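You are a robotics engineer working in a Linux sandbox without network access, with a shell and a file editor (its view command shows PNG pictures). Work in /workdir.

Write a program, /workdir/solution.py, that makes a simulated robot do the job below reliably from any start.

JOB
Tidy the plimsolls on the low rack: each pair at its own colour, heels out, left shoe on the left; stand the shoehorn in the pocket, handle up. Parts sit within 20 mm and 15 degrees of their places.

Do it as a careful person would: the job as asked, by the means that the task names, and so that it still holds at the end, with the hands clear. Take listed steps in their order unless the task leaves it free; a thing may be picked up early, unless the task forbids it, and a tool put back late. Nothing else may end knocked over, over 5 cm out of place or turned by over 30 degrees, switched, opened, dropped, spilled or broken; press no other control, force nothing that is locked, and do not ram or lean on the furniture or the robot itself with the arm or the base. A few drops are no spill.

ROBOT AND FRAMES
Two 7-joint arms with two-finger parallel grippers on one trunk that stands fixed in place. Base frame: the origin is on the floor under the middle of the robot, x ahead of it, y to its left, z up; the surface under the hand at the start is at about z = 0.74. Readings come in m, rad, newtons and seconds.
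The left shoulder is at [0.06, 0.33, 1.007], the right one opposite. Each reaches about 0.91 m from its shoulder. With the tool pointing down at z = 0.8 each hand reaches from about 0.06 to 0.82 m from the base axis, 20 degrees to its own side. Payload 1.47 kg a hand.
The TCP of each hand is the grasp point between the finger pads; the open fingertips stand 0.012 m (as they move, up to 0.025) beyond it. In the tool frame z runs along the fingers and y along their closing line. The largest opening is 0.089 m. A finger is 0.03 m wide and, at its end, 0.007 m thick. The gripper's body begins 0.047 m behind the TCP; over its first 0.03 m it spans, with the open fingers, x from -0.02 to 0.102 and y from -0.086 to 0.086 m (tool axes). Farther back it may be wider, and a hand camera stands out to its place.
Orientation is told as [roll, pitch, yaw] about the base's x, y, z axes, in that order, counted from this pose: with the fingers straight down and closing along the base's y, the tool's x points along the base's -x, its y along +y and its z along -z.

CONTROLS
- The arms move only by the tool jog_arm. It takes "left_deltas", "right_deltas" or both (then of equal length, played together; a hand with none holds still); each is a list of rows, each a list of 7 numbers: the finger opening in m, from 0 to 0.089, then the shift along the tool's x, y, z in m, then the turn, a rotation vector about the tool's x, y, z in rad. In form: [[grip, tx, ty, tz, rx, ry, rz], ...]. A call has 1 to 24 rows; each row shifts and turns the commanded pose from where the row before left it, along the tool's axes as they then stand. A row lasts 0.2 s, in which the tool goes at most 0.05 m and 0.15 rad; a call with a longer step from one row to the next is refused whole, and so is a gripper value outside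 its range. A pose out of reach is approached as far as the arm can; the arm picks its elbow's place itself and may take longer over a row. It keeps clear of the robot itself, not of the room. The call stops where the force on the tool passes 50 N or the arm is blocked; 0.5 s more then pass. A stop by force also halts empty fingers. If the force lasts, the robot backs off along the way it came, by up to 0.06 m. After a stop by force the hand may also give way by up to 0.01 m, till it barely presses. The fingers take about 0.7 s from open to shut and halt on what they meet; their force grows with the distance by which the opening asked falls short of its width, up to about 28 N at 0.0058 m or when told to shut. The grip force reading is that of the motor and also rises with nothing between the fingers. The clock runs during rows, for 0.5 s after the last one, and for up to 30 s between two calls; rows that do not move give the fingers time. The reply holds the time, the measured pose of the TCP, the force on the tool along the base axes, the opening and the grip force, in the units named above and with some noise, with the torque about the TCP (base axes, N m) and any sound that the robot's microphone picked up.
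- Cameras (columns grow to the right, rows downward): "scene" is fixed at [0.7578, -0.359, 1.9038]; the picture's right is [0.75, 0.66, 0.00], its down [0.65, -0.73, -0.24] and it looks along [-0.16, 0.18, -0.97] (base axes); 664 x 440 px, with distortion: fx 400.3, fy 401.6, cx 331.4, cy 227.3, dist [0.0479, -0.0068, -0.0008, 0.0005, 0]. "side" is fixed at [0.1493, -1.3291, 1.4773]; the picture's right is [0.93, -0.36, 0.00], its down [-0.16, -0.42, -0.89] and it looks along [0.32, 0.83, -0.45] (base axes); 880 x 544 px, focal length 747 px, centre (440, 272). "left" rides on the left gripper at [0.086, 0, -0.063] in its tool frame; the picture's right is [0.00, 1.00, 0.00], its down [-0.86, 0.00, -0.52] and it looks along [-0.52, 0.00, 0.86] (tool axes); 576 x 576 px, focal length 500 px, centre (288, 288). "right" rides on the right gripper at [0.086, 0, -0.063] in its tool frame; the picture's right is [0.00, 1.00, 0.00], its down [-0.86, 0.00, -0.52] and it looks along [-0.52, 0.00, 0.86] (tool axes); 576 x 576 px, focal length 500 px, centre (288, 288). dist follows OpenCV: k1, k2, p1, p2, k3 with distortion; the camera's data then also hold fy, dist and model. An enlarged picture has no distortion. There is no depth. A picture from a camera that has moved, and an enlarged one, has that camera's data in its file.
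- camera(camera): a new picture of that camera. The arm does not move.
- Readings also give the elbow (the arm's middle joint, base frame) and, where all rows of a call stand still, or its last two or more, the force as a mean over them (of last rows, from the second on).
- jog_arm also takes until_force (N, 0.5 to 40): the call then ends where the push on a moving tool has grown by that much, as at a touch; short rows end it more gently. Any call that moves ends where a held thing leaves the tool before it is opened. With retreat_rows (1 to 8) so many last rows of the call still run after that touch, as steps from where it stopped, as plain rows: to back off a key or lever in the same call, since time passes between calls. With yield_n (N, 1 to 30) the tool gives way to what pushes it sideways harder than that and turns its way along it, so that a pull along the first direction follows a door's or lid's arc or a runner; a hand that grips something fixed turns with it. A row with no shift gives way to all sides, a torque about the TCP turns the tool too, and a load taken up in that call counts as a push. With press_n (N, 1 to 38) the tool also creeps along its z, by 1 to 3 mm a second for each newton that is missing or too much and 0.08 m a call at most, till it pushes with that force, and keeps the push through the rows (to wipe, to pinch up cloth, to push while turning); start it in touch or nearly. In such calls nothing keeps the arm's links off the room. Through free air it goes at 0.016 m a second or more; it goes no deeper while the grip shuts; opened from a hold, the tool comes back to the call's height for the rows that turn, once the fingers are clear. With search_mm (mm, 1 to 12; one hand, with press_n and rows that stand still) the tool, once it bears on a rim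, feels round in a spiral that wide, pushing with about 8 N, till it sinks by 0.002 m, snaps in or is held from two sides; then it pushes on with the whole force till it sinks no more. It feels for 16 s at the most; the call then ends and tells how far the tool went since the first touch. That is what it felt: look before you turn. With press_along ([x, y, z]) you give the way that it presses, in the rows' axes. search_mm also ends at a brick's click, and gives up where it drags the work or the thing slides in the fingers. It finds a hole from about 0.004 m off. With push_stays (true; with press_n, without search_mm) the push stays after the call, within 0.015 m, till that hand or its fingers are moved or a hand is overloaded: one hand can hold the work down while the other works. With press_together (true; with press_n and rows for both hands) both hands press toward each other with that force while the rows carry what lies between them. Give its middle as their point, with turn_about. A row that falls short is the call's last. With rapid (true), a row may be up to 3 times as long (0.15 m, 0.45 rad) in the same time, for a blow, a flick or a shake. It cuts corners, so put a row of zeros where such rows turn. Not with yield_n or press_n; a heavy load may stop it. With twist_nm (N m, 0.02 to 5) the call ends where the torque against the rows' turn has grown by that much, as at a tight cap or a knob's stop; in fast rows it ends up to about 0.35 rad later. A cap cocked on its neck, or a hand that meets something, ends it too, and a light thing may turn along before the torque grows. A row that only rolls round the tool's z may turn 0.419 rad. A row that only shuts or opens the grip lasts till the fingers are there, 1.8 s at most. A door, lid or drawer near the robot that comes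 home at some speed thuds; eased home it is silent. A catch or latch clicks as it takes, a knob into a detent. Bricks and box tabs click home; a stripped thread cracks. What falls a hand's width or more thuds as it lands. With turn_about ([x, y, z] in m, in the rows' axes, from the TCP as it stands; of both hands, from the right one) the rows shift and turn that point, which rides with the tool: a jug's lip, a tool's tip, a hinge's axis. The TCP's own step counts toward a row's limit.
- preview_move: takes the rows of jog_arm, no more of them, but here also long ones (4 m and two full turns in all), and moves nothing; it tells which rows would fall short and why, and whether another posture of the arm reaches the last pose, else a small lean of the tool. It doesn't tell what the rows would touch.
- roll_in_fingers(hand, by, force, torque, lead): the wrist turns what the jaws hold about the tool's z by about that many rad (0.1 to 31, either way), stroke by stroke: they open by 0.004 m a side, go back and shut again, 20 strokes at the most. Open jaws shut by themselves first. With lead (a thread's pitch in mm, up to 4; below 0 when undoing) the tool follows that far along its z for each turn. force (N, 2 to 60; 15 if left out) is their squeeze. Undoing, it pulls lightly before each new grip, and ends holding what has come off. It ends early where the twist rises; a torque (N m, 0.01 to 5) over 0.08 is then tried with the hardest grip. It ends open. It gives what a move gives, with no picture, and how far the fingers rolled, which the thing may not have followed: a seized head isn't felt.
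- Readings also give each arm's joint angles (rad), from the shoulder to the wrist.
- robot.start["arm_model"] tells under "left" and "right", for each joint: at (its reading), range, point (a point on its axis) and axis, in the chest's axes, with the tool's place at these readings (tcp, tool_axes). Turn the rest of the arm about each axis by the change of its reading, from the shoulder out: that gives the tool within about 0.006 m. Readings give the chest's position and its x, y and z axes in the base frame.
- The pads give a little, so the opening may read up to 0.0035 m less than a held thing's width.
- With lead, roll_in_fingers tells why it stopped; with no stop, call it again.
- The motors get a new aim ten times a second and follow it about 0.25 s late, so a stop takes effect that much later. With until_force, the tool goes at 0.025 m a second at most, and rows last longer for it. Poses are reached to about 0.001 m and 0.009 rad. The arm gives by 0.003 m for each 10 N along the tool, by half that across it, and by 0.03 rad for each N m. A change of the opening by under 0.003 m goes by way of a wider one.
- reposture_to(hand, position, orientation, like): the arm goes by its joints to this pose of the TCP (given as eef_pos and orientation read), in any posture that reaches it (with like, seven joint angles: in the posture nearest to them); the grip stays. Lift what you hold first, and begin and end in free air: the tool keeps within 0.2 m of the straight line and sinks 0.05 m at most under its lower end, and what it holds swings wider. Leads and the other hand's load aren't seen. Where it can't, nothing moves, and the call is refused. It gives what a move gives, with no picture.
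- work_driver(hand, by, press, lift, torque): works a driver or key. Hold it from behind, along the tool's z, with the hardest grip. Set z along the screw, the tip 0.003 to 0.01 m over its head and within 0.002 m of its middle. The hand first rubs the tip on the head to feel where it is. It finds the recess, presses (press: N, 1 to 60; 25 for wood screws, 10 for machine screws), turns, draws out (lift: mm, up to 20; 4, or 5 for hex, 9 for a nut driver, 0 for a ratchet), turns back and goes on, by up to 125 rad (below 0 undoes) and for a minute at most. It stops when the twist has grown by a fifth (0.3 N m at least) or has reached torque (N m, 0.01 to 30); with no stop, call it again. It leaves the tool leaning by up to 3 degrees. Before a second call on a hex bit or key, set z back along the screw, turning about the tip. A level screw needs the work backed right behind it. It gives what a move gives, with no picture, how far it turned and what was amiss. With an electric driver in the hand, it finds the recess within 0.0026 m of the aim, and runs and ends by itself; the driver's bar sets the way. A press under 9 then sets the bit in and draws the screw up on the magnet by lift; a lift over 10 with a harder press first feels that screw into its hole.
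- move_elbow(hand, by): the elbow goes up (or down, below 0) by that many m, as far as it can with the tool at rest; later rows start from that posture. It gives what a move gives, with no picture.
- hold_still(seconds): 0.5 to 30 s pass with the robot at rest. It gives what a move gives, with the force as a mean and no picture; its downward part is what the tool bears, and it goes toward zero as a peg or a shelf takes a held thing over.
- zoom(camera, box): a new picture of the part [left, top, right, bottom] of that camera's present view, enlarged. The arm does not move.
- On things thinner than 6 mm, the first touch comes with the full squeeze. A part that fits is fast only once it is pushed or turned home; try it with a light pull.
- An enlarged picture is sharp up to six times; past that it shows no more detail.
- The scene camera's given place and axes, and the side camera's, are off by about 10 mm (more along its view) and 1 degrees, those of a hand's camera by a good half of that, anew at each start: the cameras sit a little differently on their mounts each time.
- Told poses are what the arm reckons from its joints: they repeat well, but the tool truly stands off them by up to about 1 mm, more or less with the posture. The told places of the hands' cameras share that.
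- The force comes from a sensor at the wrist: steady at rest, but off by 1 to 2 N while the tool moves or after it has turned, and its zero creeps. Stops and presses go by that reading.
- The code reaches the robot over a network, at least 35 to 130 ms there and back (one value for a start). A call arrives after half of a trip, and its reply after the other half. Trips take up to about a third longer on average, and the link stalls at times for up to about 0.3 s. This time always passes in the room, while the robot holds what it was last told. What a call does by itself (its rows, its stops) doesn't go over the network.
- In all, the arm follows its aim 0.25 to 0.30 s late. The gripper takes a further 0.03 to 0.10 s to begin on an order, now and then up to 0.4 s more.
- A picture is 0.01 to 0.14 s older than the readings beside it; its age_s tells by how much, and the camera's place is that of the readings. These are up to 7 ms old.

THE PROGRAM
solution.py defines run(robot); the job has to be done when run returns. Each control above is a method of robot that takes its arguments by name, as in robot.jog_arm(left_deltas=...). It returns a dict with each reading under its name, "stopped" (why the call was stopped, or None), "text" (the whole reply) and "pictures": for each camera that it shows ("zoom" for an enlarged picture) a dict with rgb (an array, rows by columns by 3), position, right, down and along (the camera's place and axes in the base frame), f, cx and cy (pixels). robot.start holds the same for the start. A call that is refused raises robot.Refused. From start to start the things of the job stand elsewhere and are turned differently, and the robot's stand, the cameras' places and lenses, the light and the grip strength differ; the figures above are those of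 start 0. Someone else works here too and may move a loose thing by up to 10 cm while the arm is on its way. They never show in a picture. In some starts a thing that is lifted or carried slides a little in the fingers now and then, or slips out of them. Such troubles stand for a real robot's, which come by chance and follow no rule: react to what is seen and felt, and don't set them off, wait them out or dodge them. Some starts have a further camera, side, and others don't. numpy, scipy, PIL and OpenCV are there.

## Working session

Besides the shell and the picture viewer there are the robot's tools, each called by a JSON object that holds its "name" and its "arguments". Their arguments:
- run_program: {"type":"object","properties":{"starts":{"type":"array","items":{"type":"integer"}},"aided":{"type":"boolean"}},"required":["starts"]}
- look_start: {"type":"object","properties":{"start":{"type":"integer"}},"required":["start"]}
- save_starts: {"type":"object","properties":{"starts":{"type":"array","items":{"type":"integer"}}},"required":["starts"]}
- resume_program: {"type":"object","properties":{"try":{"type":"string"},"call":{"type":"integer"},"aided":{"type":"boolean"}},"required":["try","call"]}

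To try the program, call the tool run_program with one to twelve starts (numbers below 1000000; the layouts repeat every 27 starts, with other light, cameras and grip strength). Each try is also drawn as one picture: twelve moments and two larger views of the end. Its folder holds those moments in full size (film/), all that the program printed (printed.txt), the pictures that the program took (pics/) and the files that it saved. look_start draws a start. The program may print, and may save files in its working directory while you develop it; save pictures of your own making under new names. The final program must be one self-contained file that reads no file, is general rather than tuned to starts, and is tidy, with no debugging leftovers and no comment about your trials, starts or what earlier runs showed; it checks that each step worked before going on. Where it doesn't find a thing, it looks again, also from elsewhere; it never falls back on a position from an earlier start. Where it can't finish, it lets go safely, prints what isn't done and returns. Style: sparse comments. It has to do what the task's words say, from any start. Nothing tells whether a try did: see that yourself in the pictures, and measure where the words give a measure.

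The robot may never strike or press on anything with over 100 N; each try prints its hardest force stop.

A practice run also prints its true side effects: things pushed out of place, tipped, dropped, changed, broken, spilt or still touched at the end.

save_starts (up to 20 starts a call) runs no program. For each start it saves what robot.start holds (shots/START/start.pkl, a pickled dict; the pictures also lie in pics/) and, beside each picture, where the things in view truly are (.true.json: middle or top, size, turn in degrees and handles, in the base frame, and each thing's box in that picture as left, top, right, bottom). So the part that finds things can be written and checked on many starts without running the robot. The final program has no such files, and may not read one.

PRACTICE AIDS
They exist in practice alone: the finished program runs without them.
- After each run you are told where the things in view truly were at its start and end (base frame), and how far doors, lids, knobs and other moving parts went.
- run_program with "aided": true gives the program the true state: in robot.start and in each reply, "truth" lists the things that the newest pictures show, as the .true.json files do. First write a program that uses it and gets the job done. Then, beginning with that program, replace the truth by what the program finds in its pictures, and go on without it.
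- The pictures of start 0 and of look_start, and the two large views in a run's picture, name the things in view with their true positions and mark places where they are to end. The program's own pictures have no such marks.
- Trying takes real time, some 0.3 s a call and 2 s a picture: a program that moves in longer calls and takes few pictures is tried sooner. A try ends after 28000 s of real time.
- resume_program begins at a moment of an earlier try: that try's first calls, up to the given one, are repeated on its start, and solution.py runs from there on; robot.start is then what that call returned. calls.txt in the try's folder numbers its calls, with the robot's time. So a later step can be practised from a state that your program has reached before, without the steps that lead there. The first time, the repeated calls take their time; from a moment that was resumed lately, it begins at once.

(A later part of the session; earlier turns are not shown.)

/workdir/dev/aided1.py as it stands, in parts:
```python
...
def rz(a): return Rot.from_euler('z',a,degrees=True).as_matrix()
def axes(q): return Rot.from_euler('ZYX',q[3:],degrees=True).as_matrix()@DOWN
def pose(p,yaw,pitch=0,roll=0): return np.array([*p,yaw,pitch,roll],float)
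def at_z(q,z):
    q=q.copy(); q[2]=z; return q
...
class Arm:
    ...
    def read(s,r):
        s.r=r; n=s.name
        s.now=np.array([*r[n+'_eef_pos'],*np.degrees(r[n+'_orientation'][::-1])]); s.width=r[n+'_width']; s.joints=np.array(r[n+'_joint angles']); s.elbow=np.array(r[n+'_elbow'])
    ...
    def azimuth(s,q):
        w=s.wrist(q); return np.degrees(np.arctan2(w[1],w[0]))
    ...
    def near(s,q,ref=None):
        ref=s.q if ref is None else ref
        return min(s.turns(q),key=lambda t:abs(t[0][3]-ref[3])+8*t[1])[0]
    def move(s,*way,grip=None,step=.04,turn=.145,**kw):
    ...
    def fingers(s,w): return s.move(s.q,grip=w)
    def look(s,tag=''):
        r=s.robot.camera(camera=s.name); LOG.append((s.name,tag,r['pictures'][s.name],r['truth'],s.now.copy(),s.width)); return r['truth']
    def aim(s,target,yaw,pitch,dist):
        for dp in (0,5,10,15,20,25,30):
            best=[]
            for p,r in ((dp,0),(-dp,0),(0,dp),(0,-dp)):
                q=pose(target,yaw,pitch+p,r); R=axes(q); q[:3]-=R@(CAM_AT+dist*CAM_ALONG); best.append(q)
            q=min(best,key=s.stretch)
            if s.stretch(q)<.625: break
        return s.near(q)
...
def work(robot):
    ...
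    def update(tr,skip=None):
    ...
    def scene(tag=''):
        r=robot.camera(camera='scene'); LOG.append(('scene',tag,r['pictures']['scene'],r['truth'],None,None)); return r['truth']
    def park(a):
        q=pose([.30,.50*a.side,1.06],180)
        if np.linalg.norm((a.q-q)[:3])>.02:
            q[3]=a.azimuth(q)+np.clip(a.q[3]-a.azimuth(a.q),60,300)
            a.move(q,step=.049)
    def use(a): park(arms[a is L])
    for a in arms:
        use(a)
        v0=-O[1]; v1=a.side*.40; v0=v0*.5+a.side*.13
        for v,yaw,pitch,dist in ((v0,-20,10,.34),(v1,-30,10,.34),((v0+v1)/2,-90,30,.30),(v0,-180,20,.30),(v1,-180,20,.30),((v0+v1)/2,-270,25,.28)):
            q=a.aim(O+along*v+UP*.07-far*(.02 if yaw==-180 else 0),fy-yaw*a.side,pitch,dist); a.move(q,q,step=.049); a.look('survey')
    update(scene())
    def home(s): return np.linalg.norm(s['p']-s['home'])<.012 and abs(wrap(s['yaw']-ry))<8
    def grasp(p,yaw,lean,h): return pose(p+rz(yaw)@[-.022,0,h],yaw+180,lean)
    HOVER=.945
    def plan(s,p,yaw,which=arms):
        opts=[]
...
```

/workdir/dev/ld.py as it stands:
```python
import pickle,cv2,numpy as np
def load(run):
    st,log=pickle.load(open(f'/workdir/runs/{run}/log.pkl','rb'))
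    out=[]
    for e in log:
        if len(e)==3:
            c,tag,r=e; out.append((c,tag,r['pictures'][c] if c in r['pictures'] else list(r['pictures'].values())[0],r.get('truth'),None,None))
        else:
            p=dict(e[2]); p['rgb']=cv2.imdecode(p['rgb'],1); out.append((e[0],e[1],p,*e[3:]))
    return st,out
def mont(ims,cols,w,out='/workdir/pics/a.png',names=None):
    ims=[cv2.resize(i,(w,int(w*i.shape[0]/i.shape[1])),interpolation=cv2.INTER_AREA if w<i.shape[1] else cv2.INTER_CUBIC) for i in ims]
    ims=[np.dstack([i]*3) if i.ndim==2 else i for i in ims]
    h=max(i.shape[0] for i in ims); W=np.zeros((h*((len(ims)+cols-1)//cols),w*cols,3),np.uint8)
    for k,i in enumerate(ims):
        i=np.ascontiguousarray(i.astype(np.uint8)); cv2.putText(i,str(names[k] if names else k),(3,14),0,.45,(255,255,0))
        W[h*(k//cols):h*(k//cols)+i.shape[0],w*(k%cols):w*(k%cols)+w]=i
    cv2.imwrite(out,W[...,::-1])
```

View /workdir/pics/a.png

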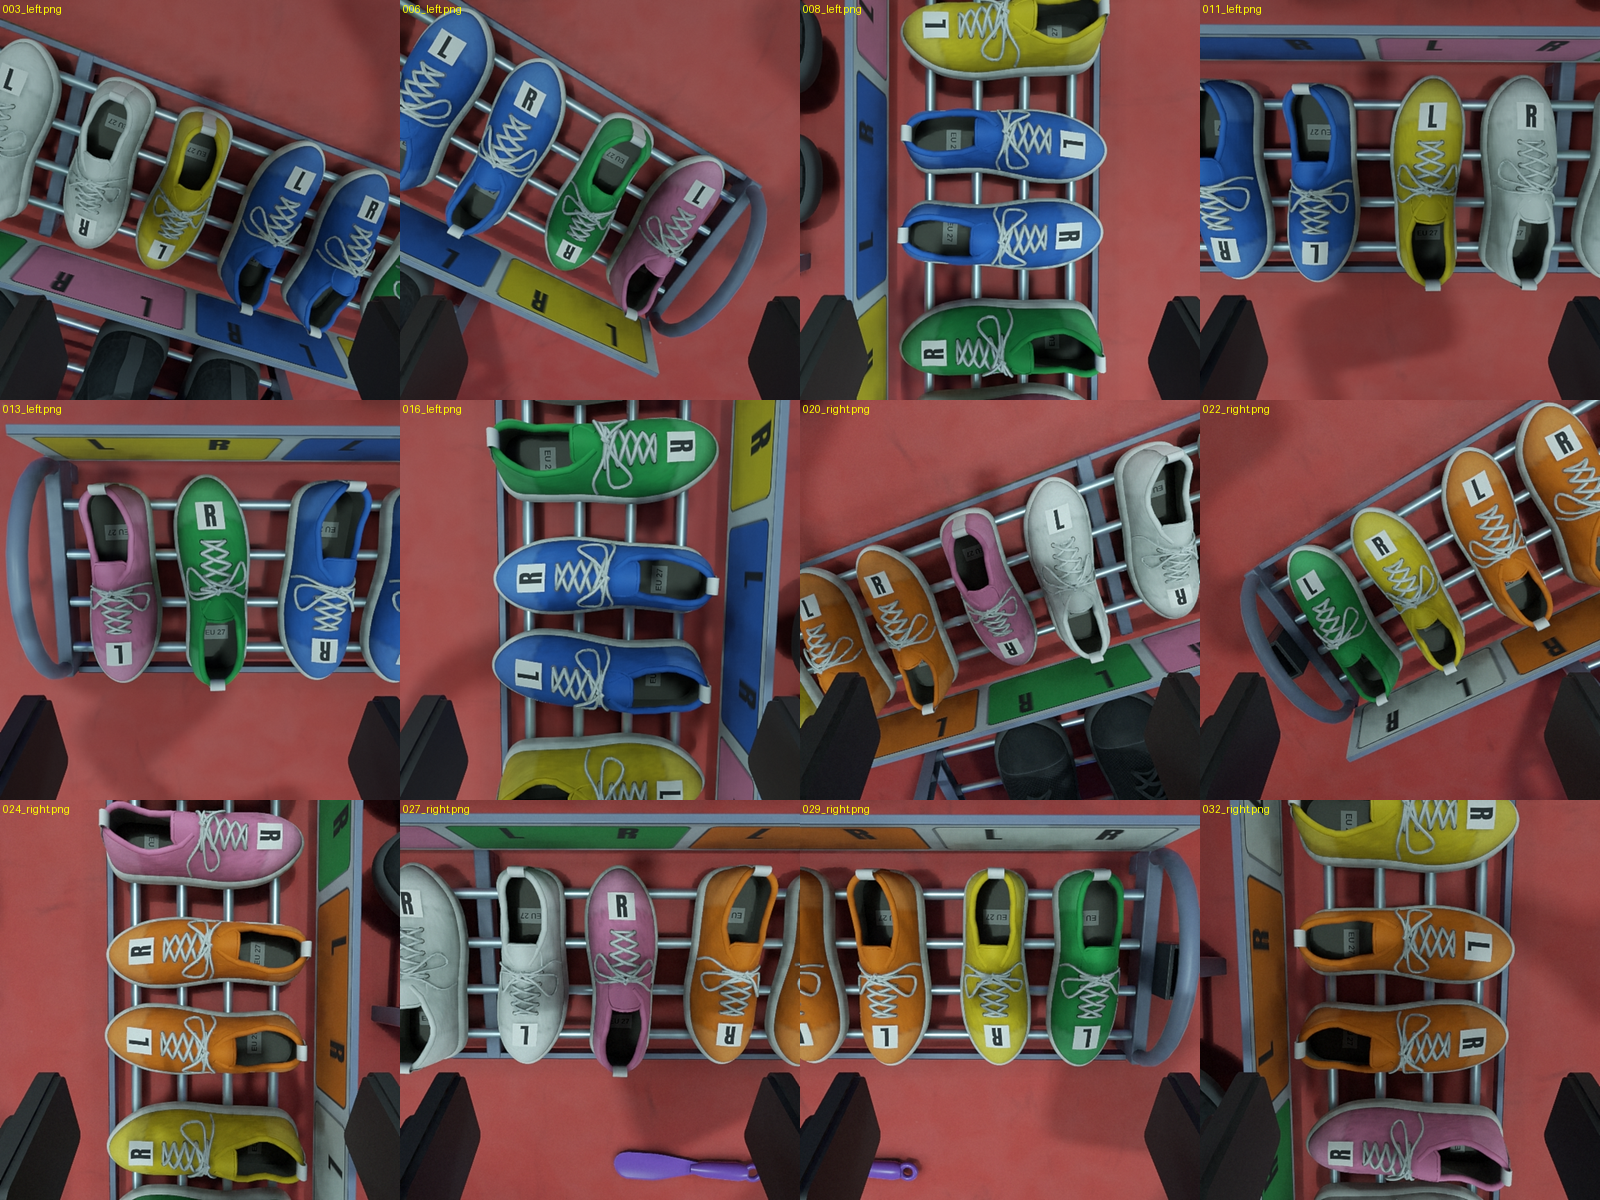

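```bash
cd /workdir && sed -i "s/            c,tag,r=e; out.append/            c,tag,r=e\n            if r['pictures']: out.append/" dev/ld.py && python - <<'EOF'
import sys; sys.path.insert(0,'dev')
from ld import *
st,log=load('007_start2')
h=[e[2]['rgb'] for e in log if e[1]=='held']
st,log=load('006_start0')
print([(i,e[1]) for i,e in enumerate(log)])
r=[e[2]['rgb'] for e in log if 'round' in e[1]]
mont(h[:4]+r[:12],4,400)
print(st['arm_model']['right'])
EOF
```

```text
[(0, 'grip0.089'), (1, 'grip0.089'), (2, 'grip0.07'), (3, 'grip0.07'), (4, 'grip0.052'), (5, 'grip0.052'), (6, 'grip0.017'), (7, 'grip0.017'), (8, 'held'), (9, 'held'), (10, 'held'), (11, ''), (12, 'round'), (13, 'round'), (14, 'round'), (15, 'round'), (16, 'round'), (17, 'round'), (18, 'round'), (19, 'round'), (20, 'round'), (21, 'round'), (22, 'round'), (23, 'round'), (24, 'round'), (25, 'round'), (26, 'round'), (27, 'round'), (28, 'round'), (29, 'round'), (30, 'horn'), (31, 'horn'), (32, ''), (33, 'horn'), (34, 'horn'), (35, ''), (36, 'horn')]
{'at': [1.32697, -0.68522, -0.77824, 2.2122, -0.46408, 1.46817, -2.41641], 'range': [[-3.05433, 3.05433], [-2.02458, 2.05949], [-3.05433, 3.05433], [-0.05236, 3.15905], [-3.05433, 3.05433], [-1.65806, 3.10669], [-3.05433, 3.05433]], 'point': [[0.06, -0.33, 0.0], [0.06, -0.33, 0.0], [0.0152, -0.51, 0.2268], [0.058, -0.4908, 0.2505], [0.341, -0.2857, 0.2845], [0.341, -0.2857, 0.2845], [0.398, -0.2353, 0.1875]], 'axis': [[0.0, 0.0, 1.0], [-0.9704, 0.2414, 0.0], [-0.1528, -0.6142, 0.7742], [-0.5599, 0.6994, 0.4443], [0.7439, 0.6605, -0.1021], [-0.664, 0.7477, -0.0011], [0.0009, -0.0006, -1.0]], 'slides': [False, False, False, False, False, False, False], 'tcp': [0.3981, -0.2354, 0.0377], 'tool_axes': [[-1.0, -0.0009, -0.0009], [-0.0009, 1.0, -0.0006], [0.0009, -0.0006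, -1.0]]}
```

View /workdir/pics/a.png

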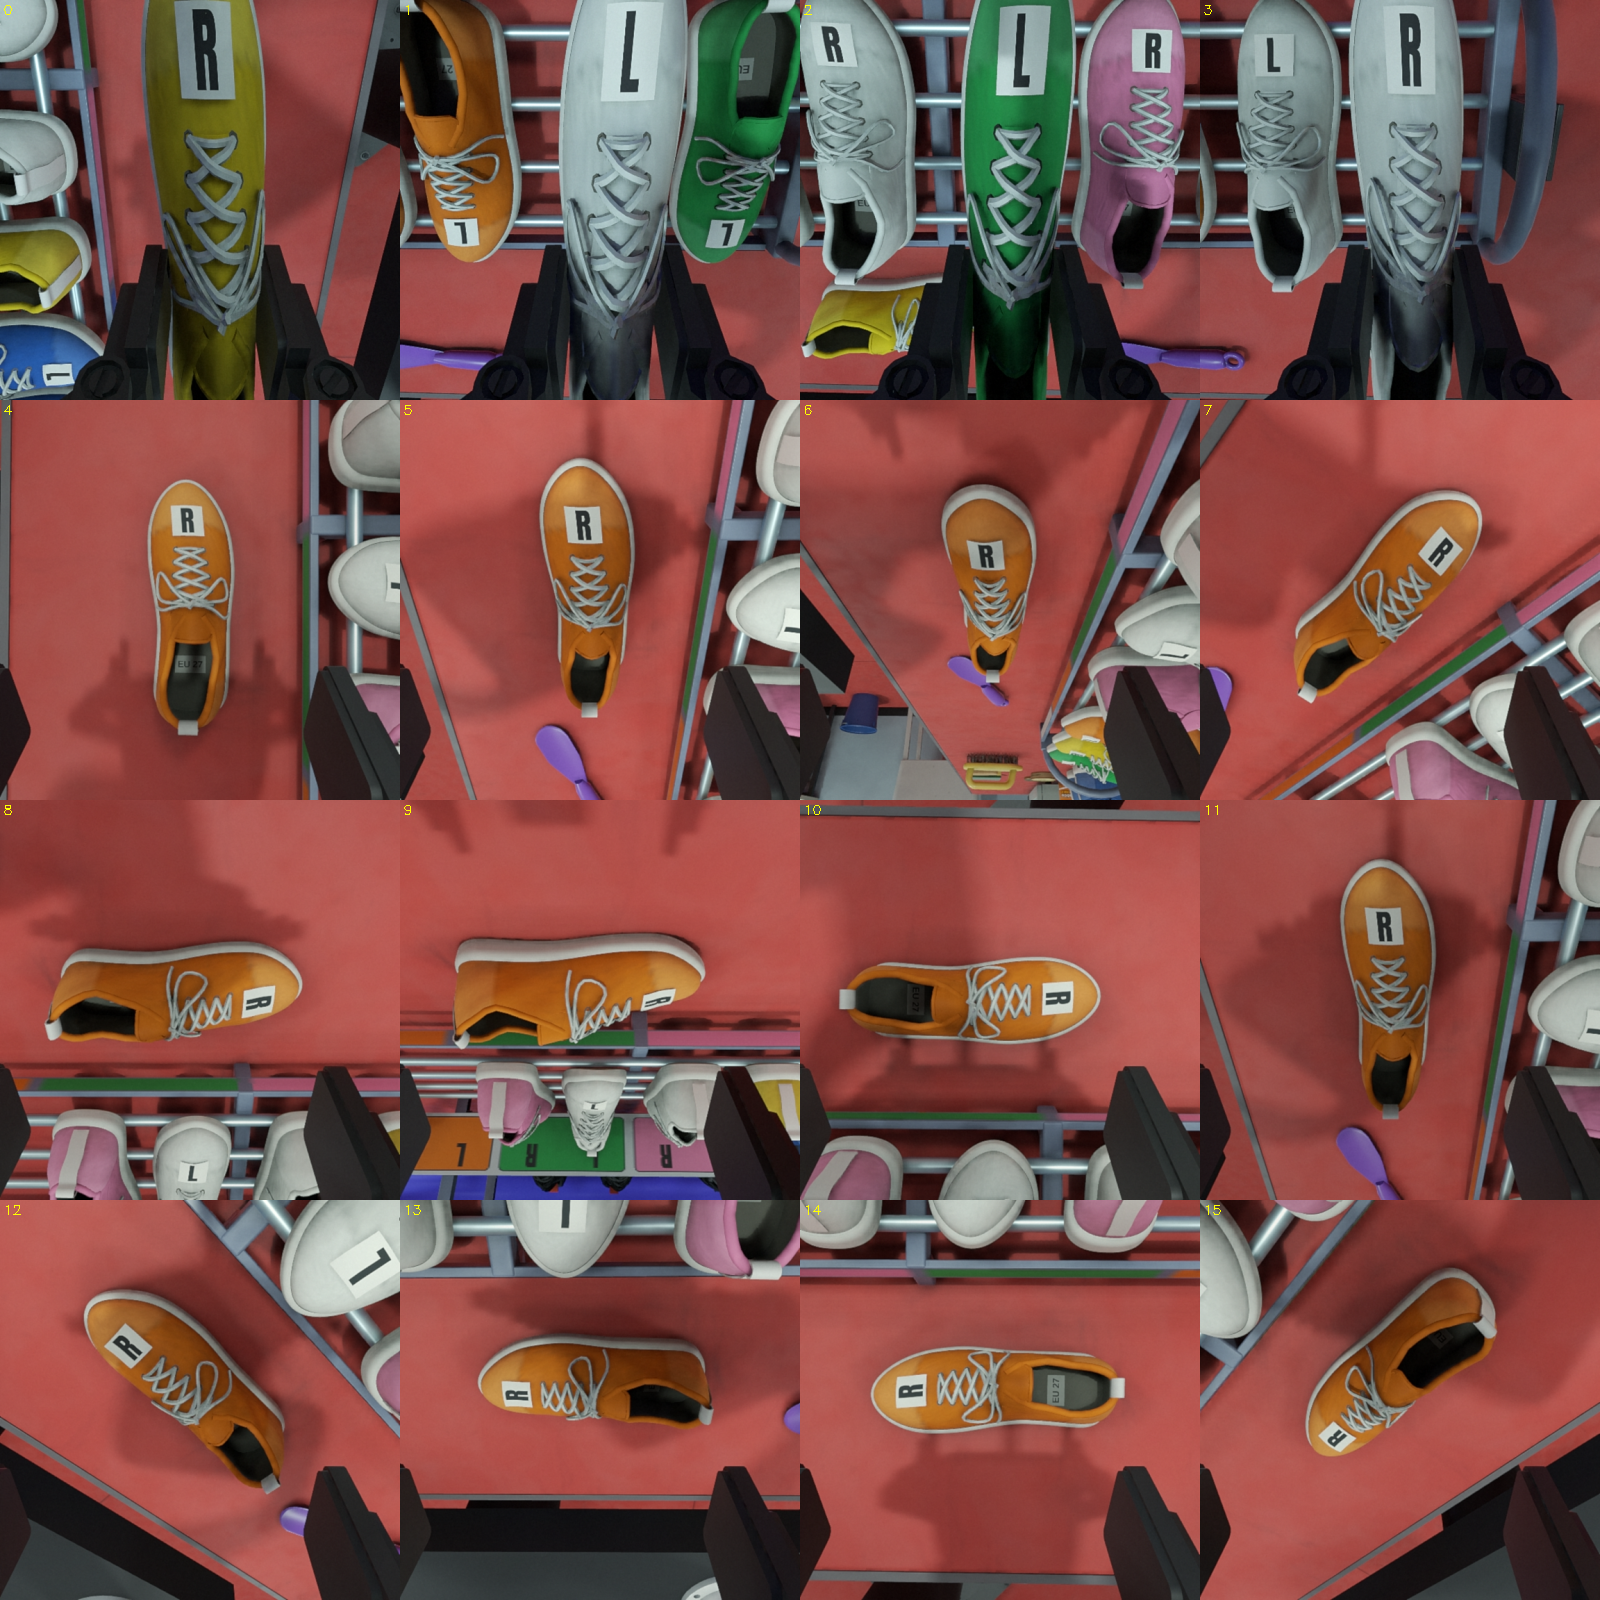

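```bash
cd /workdir && python - <<'EOF'
s=open('dev/aided1.py').read()
a=s[:s.index("    last=R\n")]
a=a.replace("    for a in arms:\n        use(a)\n        v0","    for a in [R]:\n        use(a)\n        v0")
a+='''    a=R; rng=np.random.default_rng(int(abs(O[1])*1e4))
    def side(tag):
        try: robot.camera(camera='side')
        except robot.Refused: pass
    def show(tr,n):
        print('   T',[(t['centre'],t['yaw'],t['tilt'],t['foot_top_z']) for t in tr if t['name']==n])
    P=O+K@[0,-.548,.075]
    q=a.aim(P,fy+270,31,.20); a.move(at_z(a.q,1.0),q,q,grip=.089); a.look('pocket')
    q=a.aim(P,fy+270,5,.20); a.move(q,q); a.look('pocket')
    for k in range(2):
        q=R.aim(horn['p'],horn['yaw'],31,.24); R.move(at_z(a.q,.98),at_z(q,.98),q,q,grip=.089); update(R.look('horn'))
    g=pose(horn['p']+rz(horn['yaw'])@[.058,0,0],horn['yaw'],50); g[2]=.80; g=a.near(g)
    a.move(g,grip=.04); update(a.look('horn'))
    g=pose(horn['p']+rz(horn['yaw'])@[.058,0,0],horn['yaw'],50); g[2]=.79; g=a.near(g); a.move(g)
    a.move(at_z(g,.76),step=.005,until_force=3); g[2]=a.now[2]+.003; a.move(g); a.look('hornopen'); a.fingers(0); show(a.look('hornheld'),'shoehorn')
    a.move(at_z(g,1.0),step=.025); show(a.look('hornheld'),'shoehorn')
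    off=g[2]-.747
    i=pose(P+K@[0,off,.145+.03],ry-90,-40); i=a.near(i)
    m=at_z(g,1.04); m[3:]=i[3:]
    a.move(m,at_z(i,1.04),step=.025); show(a.look('hornheld'),'shoehorn')
    a.move(i,i,step=.02); show(a.look('hornheld'),'shoehorn'); side('')
    a.move(at_z(i,i[2]-.025),step=.01); show(a.look('hornheld'),'shoehorn')
    a.move(at_z(i,i[2]-.10),step=.005,until_force=4); show(a.look('hornin'),'shoehorn'); side('')
    a.fingers(.06); q=a.q.copy(); q[:3]-=.06*axes(q)[:,2]; a.move(q,step=.02); show(a.look('hornstands'),'shoehorn')
    a.move(at_z(q,1.0)); q=a.aim(P+.03*UP,fy+270,-10,.28); a.move(q,q); show(a.look('hornstands'),'shoehorn')
    order=sorted(shoes,key=lambda s:s['p'][1])
    res=[]
    for k,(s,mode) in enumerate(zip([order[1],order[0],order[5],order[4]],['side','top','rail','top'])):
        m=plan(s,s['p'],s['yaw'],[R])
        if not m: continue
        q0=m[2]; a.move(at_z(a.q,1.03),at_z(q0,1.03),at_z(q0,HOVER),grip=.064,step=.049); update(a.look('pick'))
        a.move(at_z(q0,q0[2]+.05),step=.03); a.move(q0,step=.01,until_force=8); a.look('open'); a.fingers(0); a.look('shut')
        a.move(at_z(q0,HOVER),step=.03)
        if mode=='side':
            q=pose(O-far*.18+along*((s['p']-O)@along+.05),fy+270,0,0); q[2]=HOVER; q=a.near(q); a.move(q,step=.03)
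            q[5]=-72 if (axes(pose(q[:3],q[3],0,-72))[:,2]@far>0) else 72; a.move(q); a.look('heldside'); a.move(at_z(q,.83),step=.02,until_force=8)
        elif mode=='rail':
            q=at_z(q0,HOVER); q[:3]-=far*rng.uniform(.08,.13); q[3]+=rng.uniform(40,90)*np.sign(180-(q[3]-a.azimuth(q))); a.move(q,step=.03)
        else:
            q=at_z(q0,HOVER); q[:3]+=along*rng.uniform(.17,.25); q[3]+=rng.uniform(0,70)*np.sign(180-(q[3]-a.azimuth(q))); a.move(q,step=.03)
        a.fingers(.089); p=a.q[:3].copy(); q=a.q.copy(); q[:3]-=.05*axes(q)[:,2]; a.move(q,at_z(q,1.0))
        t=min([t for t in scene('lost')+a.look('lost') if t['name']==s['name']],key=lambda t:np.linalg.norm(t['centre']-p))
        res.append((mode,t['name'],(K.T@(t['centre']-O)).round(3),t['yaw'],t['tilt']))
        for yaw in (90,180,270):
            q=a.aim(np.array(t['centre']),yaw,20,.28); a.move(q,q); a.look('lost')
    for x in res: print('LANDED',*x)
'''
open('dev/exp2.py','w').write(a); open('solution.py','w').write(a)
EOF
```

```text
(no output)
```

{"name": "run_program", "arguments": {"starts": [3,7,14], "aided": true}}

```text
start 3: the program ran to its end; ended at 178 s after 131 calls; force stops 0; side effects: none; picture: runs/008_start3/film.png
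truly, at the start (base frame, m): low plimsoll rack middle [0.659, 0.041, 0.806], turned -89.0 degrees; yellow plimsoll middle [0.651, 0.178, 0.819], turned 3.0 degrees; yellow plimsoll middle [0.66, -0.338, 0.819], turned -180.0 degrees; blue plimsoll middle [0.643, 0.272, 0.819], turned -179.0 degrees; blue plimsoll middle [0.644, 0.35, 0.819], turned 179.0 degrees; pink plimsoll middle [0.638, 0.524, 0.819], turned -176.0 degrees; pink plimsoll middle [0.655, -0.072, 0.819], turned 0.0 degrees; green plimsoll middle [0.661, -0.416, 0.819], turned -176.0 degrees; green plimsoll middle [0.646, 0.444, 0.819], turned 3.0 degrees; orange plimsoll middle [0.657, -0.244, 0.819], turned -179.0 degrees; orange plimsoll middle [0.657, -0.166, 0.819], turned 179.0 degrees; white plimsoll middle [0.653, 0.008, 0.818], turned -180.0 degrees; white plimsoll middle [0.653, 0.1, 0.819], turned -1.0 degrees; shoehorn middle [0.474, -0.211, 0.747], turned -99.0 degrees
truly, at the end (base frame, m): low plimsoll rack middle [0.659, 0.041, 0.806], turned -89.0 degrees; yellow plimsoll middle [0.651, 0.178, 0.819], turned 3.0 degrees; yellow plimsoll middle [0.521, -0.275, 0.774], turned 85.0 degrees; blue plimsoll middle [0.643, 0.272, 0.819], turned -179.0 degrees; blue plimsoll middle [0.644, 0.35, 0.819], turned 179.0 degrees; pink plimsoll middle [0.638, 0.524, 0.819], turned -176.0 degrees; pink plimsoll middle [0.64, 0.057, 0.828], turned -3.0 degrees; green plimsoll middle [0.685, -0.289, 0.857], turned -94.0 degrees; green plimsoll middle [0.646, 0.444, 0.819], turned 3.0 degrees; orange plimsoll middle [0.657, -0.244, 0.819], turned -179.0 degrees; orange plimsoll middle [0.657, -0.166, 0.819], turned 179.0 degrees; white plimsoll middle [0.65, -0.009, 0.818], turned 180.0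 degrees; white plimsoll middle [0.654, 0.101, 0.819], turned -2.0 degrees; shoehorn middle [0.664, -0.492, 0.839], turned -94.0 degrees; shoe rack middle [1.01, 0.1, 1.09], turned -90.0 degrees; trail shoe middle [0.99, 0.218, 1.017], turned -1.0 degrees
 0.3  0. ] j [ 2.69 -1.16 -1.8   1.61 -1.33  1.26  1.1 ] elb 1.112 w 0.064 F [0.0, -0.1, 0.2] 
  r t163.2 r251 [  0.633  -0.072   0.827 180.     10.      0.   ] err [ 1.   0.4  2.6 -0.   0.3  0.2] j [ 2.7  -1.16 -1.8   1.61 -1.32  1.26  1.11] elb 1.113 w 0.0296 F [-0.3, 0.2, 3.8] 
  r t164.8 r255 [  0.633  -0.072   0.945 180.     10.      0.   ] err [ 0.4 -0.2  0.5  0.1  0.2  0.2] j [ 2.7  -1.04 -1.65  1.49 -1.19  1.45  1.02] elb 1.152 w 0.0296 F [0.2, 0.2, -1.1] 
   EXTRA {'right hand out of reach, approached as far as the arm can': 'row 5 (row 5: joint 1 at its end (1 is at the shoulder); short by 0.028 m and 0.035 rad)'}
  r t166.5 r258 [  0.628   0.153   0.945 194.381  10.      0.   ] err [   3.4 -112.7    0.    -7.4    0.3    0. ] j [ 3.06 -1.19 -1.61  1.17 -1.36  1.58  0.97] elb 1.1139 w 0.0296 F [0.0, 0.0, -1.1] 
  r t168.2 r263 [  0.632   0.04    0.945 186.967  10.313   0.   ] err [0.1 0.  0.4 0.  0.  0. ] j [ 3.06 -1.19 -1.61  1.17 -1.36  1.58  0.97] elb 1.1139 w 0.0889 F [0.2, 0.1, 0.0] 
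   EXTRA {'right hand out of reach, approached as far as the arm can': 'row 1 (row 1: joint 1 at its end (1 is at the shoulder); short by 0.012 m and 0.0 rad)'}
  r t169.0 r265 [  0.623   0.039   1.    186.967  10.313   0.   ] err [  7.2  -0.4 -43.1   0.    0.   -0.1] j [ 3.06 -1.21 -1.55  1.16 -1.39  1.63  0.97] elb 1.1129 w 0.0889 F [-0.3, -0.2, -0.1] 
   EXTRA {'right hand out of reach, approached as far as the arm can': 'row 10 (row 10: joint 1 at its end (1 is at the shoulder); short by 0.004 m and 0.07 rad)'}
  r t172.1 r269 [  0.58    0.059   1.004  90.     20.    -20.   ] err [ 18.9  -8.3 -16.9  36.8  -3.6   7.6] j [ 3.06 -1.06 -1.6   1.32 -1.43  1.64  2.12] elb 1.1479 w 0.0889 F [0.0, 0.2, 0.0] 
   EXTRA {'right hand out of reach, approached as far as the arm can': 'row 2 (row 2: joint 1 at its end (1 is at the shoulder); short by 0.004 m and 0.087 rad)'}
  r t173.3 r272 [  0.635   0.057   1.014 180.     20.      0.   ] err [-30.2  -6.6 -22.4 -45.6  -3.2 -10.8] j [ 3.06 -1.11 -1.55  1.3  -1.47  1.67  1.98] elb 1.1391 w 0.0889 F [0.0, 0.1, 0.1] 
  r t177.9 r277 [  0.64    0.052   1.014 270.     20.      0.   ] err [-0.4 -0.3 -0.7 -0.  -0.   0. ] j [ 3.06 -1.23 -1.46  0.94 -1.13  1.57 -0.63] elb 1.1109 w 0.0889 F [0.2, 0.4, 0.0] 
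LANDED side yellow plimsoll [-0.138 -0.324  0.034] 85.0 0
LANDED top green plimsoll [ 0.026 -0.342  0.117] -94.0 38
LANDED rail white plimsoll [-0.001 -0.056  0.078] 174.0 0
LANDED top pink plimsoll [-0.012  0.005  0.088] -3.0 33

start 7: the program ran to its end; ended at 179 s after 132 calls; force stops 0; side effects: none; picture: runs/008_start7/film.png
truly, at the start (base frame, m): low plimsoll rack middle [0.556, -0.012, 0.806], turned -90.0 degrees; yellow plimsoll middle [0.55, 0.125, 0.819], turned 2.0 degrees; yellow plimsoll middle [0.548, -0.391, 0.819], turned 179.0 degrees; blue plimsoll middle [0.544, 0.219, 0.819], turned 179.0 degrees; blue plimsoll middle [0.547, 0.297, 0.819], turned 178.0 degrees; pink plimsoll middle [0.544, 0.471, 0.819], turned -178.0 degrees; pink plimsoll middle [0.549, -0.125, 0.819], turned -1.0 degrees; green plimsoll middle [0.547, -0.469, 0.819], turned -178.0 degrees; green plimsoll middle [0.551, 0.391, 0.819], turned 2.0 degrees; orange plimsoll middle [0.547, -0.297, 0.819], turned 180.0 degrees; orange plimsoll middle [0.549, -0.219, 0.819], turned 178.0 degrees; white plimsoll middle [0.548, -0.045, 0.818], turned 179.0 degrees; white plimsoll middle [0.551, 0.047, 0.819], turned -2.0 degrees; shoehorn middle [0.399, -0.243, 0.747], turned -101.0 degrees
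truly, at the end (base frame, m): low plimsoll rack middle [0.556, -0.012, 0.806], turned -90.0 degrees; yellow plimsoll middle [0.55, 0.125, 0.819], turned 1.0 degrees; yellow plimsoll middle [0.397, -0.359, 0.774], turned 89.0 degrees; blue plimsoll middle [0.544, 0.219, 0.819], turned 179.0 degrees; blue plimsoll middle [0.547, 0.297, 0.819], turned 178.0 degrees; pink plimsoll middle [0.544, 0.471, 0.819], turned -178.0 degrees; pink plimsoll middle [0.539, 0.099, 0.851], turned 8.0 degrees; green plimsoll middle [0.558, -0.246, 0.881], turned -125.0 degrees; green plimsoll middle [0.551, 0.391, 0.819], turned 2.0 degrees; orange plimsoll middle [0.547, -0.297, 0.819], turned 180.0 degrees; orange plimsoll middle [0.549, -0.219, 0.819], turned 178.0 degrees; white plimsoll middle [0.432, -0.029, 0.801], turned 130.0 degrees; white plimsoll middle [0.551, 0.047, 0.819], turned -2.0 degrees; shoehorn middle [0.548, -0.546, 0.839], turned -92.0 degrees; trail shoe middle [0.89, 0.168, 1.017], turned -1.0 degrees; shoe rack middle [0.91, 0.05, 1.09], turned -90.0 degrees
64] elb 1.2581 w 0.0883 F [0.9, 4.7, 1.6] 
  r t157.6 r241 [  0.527  -0.125   0.945 179.     10.      0.   ] err [-0.4 -0.3  0.6 -0.1  0.1  0.1] j [ 1.77  1.03 -1.74  2.01  1.06  1.31 -0.25] elb 1.1649 w 0.0637 F [0.2, 6.5, 3.3] 
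MOVED pink plimsoll R [ 0.549 -0.125  0.785] -1 -> [ 0.549 -0.126  0.785] 4.0 0
MOVED white plimsoll L [ 0.548 -0.045  0.785] 179 -> [ 0.433 -0.034  0.723] 127.0 38
  r t158.8 r243 [  0.527  -0.125   0.877 179.     10.      0.   ] err [-0.3 -0.7  0.4 -0.1  0.1  0.1] j [ 1.75  1.09 -1.61  2.09  1.18  1.2  -0.3 ] elb 1.145 w 0.0637 F [-0.1, 5.5, 2.9] 
  r t161.4 r246 [  0.527  -0.125   0.827 179.     10.      0.   ] err [-0.  -0.8  0.8 -0.1  0.1  0.1] j [ 1.72  1.13 -1.49  2.12  1.28  1.12 -0.33] elb 1.1289 w 0.0637 F [0.2, 0.0, 0.5] 
  r t163.0 r251 [  0.527  -0.125   0.827 179.     10.      0.   ] err [ 0.1  0.3  4.  -0.1  0.3  0.2] j [ 1.73  1.12 -1.5   2.12  1.27  1.12 -0.32] elb 1.13 w 0.0304 F [-1.9, -0.4, 6.8] 
  r t164.4 r256 [  0.527  -0.125   0.945 179.     10.      0.   ] err [-0.5 -0.4  1.5 -0.1  0.3  0.2] j [ 1.78  1.03 -1.74  2.01  1.06  1.31 -0.25] elb 1.165 w 0.0301 F [0.2, 0.5, -1.1] 
  r t166.2 r259 [  0.527   0.05    0.945 205.836  10.      0.   ] err [ 0.3 -0.1  1.  -0.2  0.2 -0.3] j [ 1.71  1.02 -1.54  1.65  1.09  1.34 -0.36] elb 1.1592 w 0.0301 F [0.3, 0.2, -0.6] 
  r t167.4 r262 [  0.527   0.05    0.945 205.836  10.      0.   ] err [-0.5 -0.5  1.5 -0.1  0.   0. ] j [ 1.71  1.02 -1.54  1.64  1.08  1.34 -0.36] elb 1.1592 w 0.0883 F [0.4, 0.3, 0.1] 
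  r t168.6 r265 [  0.519   0.046   1.    205.836  10.      0.   ] err [-0.9 -0.1  1.1 -0.1  0.2  0. ] j [ 1.73  0.96 -1.62  1.59  1.02  1.43 -0.33] elb 1.1771 w 0.0883 F [0.2, 0.5, 0.0] 
  r t172.7 r271 [  0.493   0.102   1.031  90.     20.    -15.   ] err [-0.3  0.1  1.4 -0.3 -0.1 -0.5] j [ 1.57  1.24 -1.8   1.02  0.96  1.81  1.87] elb 1.1119 w 0.0883 F [1.2, -1.2, -1.3] 
  r t176.2 r275 [  0.534   0.099   1.037 180.     20.      0.   ] err [-0.4 -0.1  1.8 -0.1  0.1 -0.2] j [ 1.71  1.09 -1.68  1.39  1.02  1.41  0.25] elb 1.1488 w 0.0883 F [0.7, 0.6, 0.1] 
  r t179.3 r279 [  0.539   0.094   1.037 270.     20.      0.   ] err [-0.1 -0.4  1.2  0.1 -0.   0.3] j [ 1.44  0.77 -1.33  1.34  1.09  1.5  -1.38] elb 1.2081 w 0.0883 F [0.7, -1.0, -1.3] 
LANDED side yellow plimsoll [-0.152 -0.358  0.034] 89.0 0
LANDED top green plimsoll [ 0.01  -0.246  0.141] -125.0 3
LANDED rail white plimsoll [-0.116 -0.033  0.061] 127.0 38
LANDED top pink plimsoll [-0.01   0.1    0.111] 8.0 85

start 14: the program ran to its end; ended at 181 s after 131 calls; force stops 0; side effects: none; picture: runs/008_start14/film.png
truly, at the start (base frame, m): low plimsoll rack middle [0.582, 0.01, 0.806], turned -92.0 degrees; yellow plimsoll middle [0.582, 0.147, 0.819], turned -1.0 degrees; yellow plimsoll middle [0.559, -0.369, 0.819], turned 177.0 degrees; blue plimsoll middle [0.58, 0.241, 0.819], turned 177.0 degrees; blue plimsoll middle [0.586, 0.319, 0.819], turned 175.0 degrees; pink plimsoll middle [0.59, 0.493, 0.819], turned -180.0 degrees; pink plimsoll middle [0.571, -0.103, 0.819], turned -4.0 degrees; green plimsoll middle [0.556, -0.446, 0.819], turned -180.0 degrees; green plimsoll middle [0.593, 0.413, 0.819], turned -1.0 degrees; orange plimsoll middle [0.562, -0.274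, 0.819], turned 178.0 degrees; orange plimsoll middle [0.567, -0.197, 0.819], turned 176.0 degrees; white plimsoll middle [0.573, -0.023, 0.818], turned 177.0 degrees; white plimsoll middle [0.58, 0.069, 0.819], turned -4.0 degrees; shoehorn middle [0.37, -0.181, 0.747], turned -98.0 degrees
truly, at the end (base frame, m): low plimsoll rack middle [0.582, 0.01, 0.806], turned -92.0 degrees; yellow plimsoll middle [0.582, 0.147, 0.819], turned -1.0 degrees; yellow plimsoll middle [0.407, -0.33, 0.774], turned 83.0 degrees; blue plimsoll middle [0.58, 0.241, 0.819], turned 177.0 degrees; blue plimsoll middle [0.586, 0.319, 0.819], turned 175.0 degrees; pink plimsoll middle [0.59, 0.493, 0.819], turned -180.0 degrees; pink plimsoll middle [0.586, 0.113, 0.878], turned 59.0 degrees; green plimsoll middle [0.569, -0.219, 0.877], turned -139.0 degrees; green plimsoll middle [0.593, 0.413, 0.819], turned -1.0 degrees; orange plimsoll middle [0.562, -0.274, 0.819], turned 178.0 degrees; orange plimsoll middle [0.567, -0.197, 0.819], turned 176.0 degrees; white plimsoll middle [0.41, -0.009, 0.764], turned 108.0 degrees; white plimsoll middle [0.58, 0.069, 0.819], turned -4.0 degrees; shoehorn middle [0.554, -0.522, 0.839], turned -98.0 degrees; trail shoe middle [0.89, 0.168, 1.017], turned -1.0 degrees; shoe rack middle [0.91, 0.05, 1.09], turned -90.0 degrees
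b 1.2322 w 0.0888 F [1.7, -0.2, 0.8] 
  r t157.0 r243 [  0.549  -0.101   0.945 176.     10.      0.   ] err [-0.6  0.1 -1.   0.1 -0.1  0. ] j [ 1.62  0.44 -1.29  1.96  0.43  0.94  0.23] elb 1.267 w 0.0637 F [1.5, 0.1, 1.1] 
MOVED green plimsoll L [ 0.569 -0.219  0.83 ] -139 -> [ 0.569 -0.219  0.829] -139.0 9
MOVED white plimsoll L [ 0.573 -0.023  0.785] 177 -> [ 0.41  -0.009  0.719] 108.0 109
  r t158.3 r245 [  0.549  -0.101   0.877 176.     10.      0.   ] err [-0.6 -0.6 -0.6  0.1 -0.1  0.1] j [ 1.5   0.51 -1.13  2.04  0.54  0.78  0.16] elb 1.252 w 0.0637 F [1.5, -0.1, 0.8] 
  r t160.9 r248 [  0.549  -0.101   0.827 176.     10.      0.   ] err [-0.4 -0.1 -0.9  0.2 -0.1  0.1] j [ 1.42  0.6  -1.01  2.06  0.65  0.69  0.09] elb 1.2338 w 0.0637 F [0.1, 0.0, -0.2] 
  r t162.6 r252 [  0.549  -0.101   0.827 176.     10.      0.   ] err [-0.7  0.4  1.4  0.1 -0.1 -0.1] j [ 1.42  0.59 -1.02  2.06  0.65  0.69  0.1 ] elb 1.2349 w 0.0301 F [-1.4, -1.0, 5.0] 
  r t164.1 r257 [  0.549  -0.101   0.945 176.     10.      0.   ] err [-0.1  0.1  0.4  0.1 -0.1 -0.1] j [ 1.62  0.42 -1.28  1.96  0.41  0.93  0.24] elb 1.2681 w 0.0296 F [0.0, 0.0, -0.9] 
  r t166.3 r262 [  0.557   0.096   0.945 239.417  10.      0.   ] err [-0.1 -1.2 -0.7  0.2 -0.2  0.1] j [ 1.23  0.65 -0.76  1.41  0.56  1.12 -0.65] elb 1.2169 w 0.0296 F [-0.3, 0.0, -1.3] 
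  r t167.6 r264 [  0.557   0.096   0.945 239.417  10.      0.   ] err [-0.5 -0.1 -0.4  0.3 -0.2  0. ] j [ 1.22  0.65 -0.75  1.41  0.56  1.12 -0.65] elb 1.2159 w 0.0888 F [0.0, 0.4, -0.2] 
  r t168.8 r267 [  0.552   0.088   1.    239.417  10.      0.   ] err [-0.6 -0.5 -0.1  0.3 -0.   0. ] j [ 1.22  0.58 -0.77  1.35  0.5   1.23 -0.61] elb 1.2311 w 0.0888 F [-0.2, -0.1, -0.4] 
  r t174.2 r274 [  0.511   0.113   1.049  90.     20.    -25.   ] err [-1.3 -0.5 -0.8  0.3 -0.1  0.2] j [ 1.67  0.98 -1.41  1.16  0.46  1.45  2.02] elb 1.1641 w 0.0888 F [-0.4, 0.4, -0.3] 
  r t177.9 r278 [  0.581   0.113   1.064 180.     20.      0.   ] err [-0.5  0.3  0.1  0.2 -0.2  0.1] j [ 1.33  0.76 -1.02  1.06  0.46  1.3   0.51] elb 1.2 w 0.0888 F [-0.3, 0.0, 0.1] 
  r t181.1 r282 [  0.586   0.108   1.064 270.     20.      0.   ] err [-0.7  0.2 -0.9  0.1 -0.  -0.4] j [ 0.88  0.69 -0.54  0.94  0.65  1.45 -1.14] elb 1.205 w 0.0888 F [-0.5, 0.4, -0.5] 
LANDED side yellow plimsoll [-0.155 -0.358  0.034] 83.0 0
LANDED top green plimsoll [ 0.003 -0.241  0.137] -139.0 9
LANDED rail white plimsoll [0.003 0.047 0.079] -4.0 0
LANDED top pink plimsoll [0.007 0.092 0.138] 59.0 26
```

```bash
cd /workdir; grep -n -B3 -A1 "   T " runs/008_start3/printed.txt | cut -c1-230 | head -40; python - <<'EOF'
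import sys; sys.path.insert(0,'dev')
from ld import *
ims=[]
for r in (3,7,14):
    st,log=load(f'008_start{r}')
    l=[e[2]['rgb'] for e in log if e[1]=='lost' and e[0]!='scene']
    ims+=[e[2]['rgb'] for e in log if e[1]=='heldside']+[l[6],l[10],l[14]]
st,log=load(f'008_start3')
ims+=[e[2]['rgb'] for e in log if e[1] in('pocket','hornopen','hornin')]
h=[e[2]['rgb'] for e in log if e[1]=='hornheld']
ims+=[h[1],h[3],h[4]]+[e[2]['rgb'] for e in log if e[1]=='hornstands'][1:]
mont(ims,4,370)
EOF
```

```text
15-  r t36.6 r44 [  0.465  -0.268   0.76  261.     50.      0.   ] err [ 0.3  1.1  7.  -0.3 -0.  -0.2] j [ 0.35  0.43 -0.58  2.38  1.35  1.15 -2.7 ] elb 1.2561 w 0.0402 F [-0.2, -0.1, 0.5] stopped in row 7 (right hand): the force 
16-  r t37.5 r45 [  0.465  -0.268   0.77  261.     50.      0.   ] err [-0.1 -0.2 -0.1 -0.3 -0.  -0.2] j [ 0.35  0.42 -0.58  2.38  1.34  1.15 -2.7 ] elb 1.2569 w 0.0406 F [-0.4, 0.1, 0.1] 
17-  r t38.9 r47 [  0.465  -0.268   0.77  261.     50.      0.   ] err [-0.2 -0.3 -0.1 -0.3 -0.  -0.2] j [ 0.35  0.42 -0.58  2.38  1.34  1.15 -2.7 ] elb 1.2569 w 0.0203 F [-0.2, 0.1, 0.0] 
18:   T [([0.474, -0.211, 0.747], -167.0, 88, [0.733, 0.761])]
19-  r t41.6 r51 [  0.465  -0.268   1.    261.     50.      0.   ] err [-0.8 -1.   0.1  0.1 -0.1  0. ] j [ 0.36 -0.24 -0.6   2.34  0.8   1.21 -2.01] elb 1.3022 w 0.0203 F [0.2, 0.2, -0.3] 
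20:   T [([0.474, -0.212, 0.977], -165.0, 88, [0.963, 0.991])]
21-  r t47.0 r60 [  0.663  -0.473   1.04  271.252 -40.      0.   ] err [-0.7 -1.3 -0.1  0.1  0.3  0.1] j [ 0.11  0.44 -0.14  1.39 -0.65  1.33 -1.44] elb 1.249 w 0.0203 F [-0.6, 0.2, 0.0] 
22:   T [([0.663, -0.497, 0.98], -94.0, 2, [0.893, 1.068])]
23-  r t48.5 r65 [  0.663  -0.473   0.99  271.252 -40.      0.   ] err [-1.  -0.3 -0.6  0.2  0.3  0. ] j [ 0.15  0.47 -0.2   1.5  -0.65  1.22 -1.38] elb 1.2451 w 0.0203 F [-0.1, -0.3, -0.3] 
24:   T [([0.663, -0.496, 0.931], -94.0, 2, [0.843, 1.019])]
25-  r t50.1 r70 [  0.663  -0.473   0.965 271.252 -40.      0.   ] err [-0.8 -0.6 -0.6  0.2  0.3  0. ] j [ 0.15  0.49 -0.2   1.53 -0.66  1.18 -1.35] elb 1.242 w 0.0203 F [0.0, 0.3, -0.6] 
26:   T [([0.663, -0.496, 0.906], -94.0, 2, [0.818, 0.994])]
27-   EXTRA {'stopped in row 15 (right hand)': "the force on the tool changed by as much as was asked; the commanded pose now lies on the row's line, as far along as the tool got"}
28-  r t53.9 r77 [  0.663  -0.473   0.89  271.252 -40.      0.   ] err [-0.2 -0.6  7.8  0.2  0.3  0.1] j [ 0.14  0.56 -0.2   1.6  -0.69  1.06 -1.25] elb 1.227 w 0.0203 F [-0.1, -0.1, 0.5] stopped in row 15 (right hand): the force 
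29:   T [([0.664, -0.496, 0.839], -94.0, 2, [0.752, 0.927])]
30-  r t55.4 r83 [  0.663  -0.473   0.898 271.421 -39.706   0.115] err [-0.1  0.1 -0.1  0.  -0.1  0. ] j [ 0.14  0.56 -0.2   1.6  -0.69  1.06 -1.25] elb 1.227 w 0.0597 F [0.0, -0.2, 0.2] 
31-  r t56.8 r86 [  0.662  -0.435   0.944 271.421 -39.706   0.115] err [-0.   0.6  0.1  0.   0.   0. ] j [ 0.2   0.51 -0.18  1.55 -0.66  1.19 -1.27] elb 1.2382 w 0.0597 F [-0.3, -0.1, -0.3] 
32:   T [([0.664, -0.492, 0.839], -94.0, 4, [0.751, 0.927])]
33-  r t57.9 r88 [  0.662  -0.435   1.    271.421 -39.706   0.115] err [-0.4  1.  -0.5  0.1  0.1 -0.1] j [ 0.2   0.46 -0.17  1.47 -0.64  1.3  -1.35] elb 1.2461 w 0.0597 F [-0.1, -0.3, -0.3] 
34-  r t59.6 r90 [  0.662  -0.407   1.009 271.252 -10.      0.   ] err [-0.8  0.8  0.1 -0.1 -0.1  0.2] j [-0.02  0.44 -0.05  1.34 -0.16  1.34 -1.63] elb 1.249 w 0.0597 F [-0.4, -0.2, -0.1] 
35:   T [([0.664, -0.492, 0.839], -94.0, 4, [0.751, 0.927])]
36-  r t63.3 r95 [  0.682  -0.338   0.945 360.      0.      0.   ] err [-0.5  0.5 -0.5 -0.3  0.1 -0.3] j [-0.24  0.56  0.32  1.35 -0.18  1.25 -3.04] elb 1.228 w 0.0636 F [0.3, -0.1, -0.5] 
```

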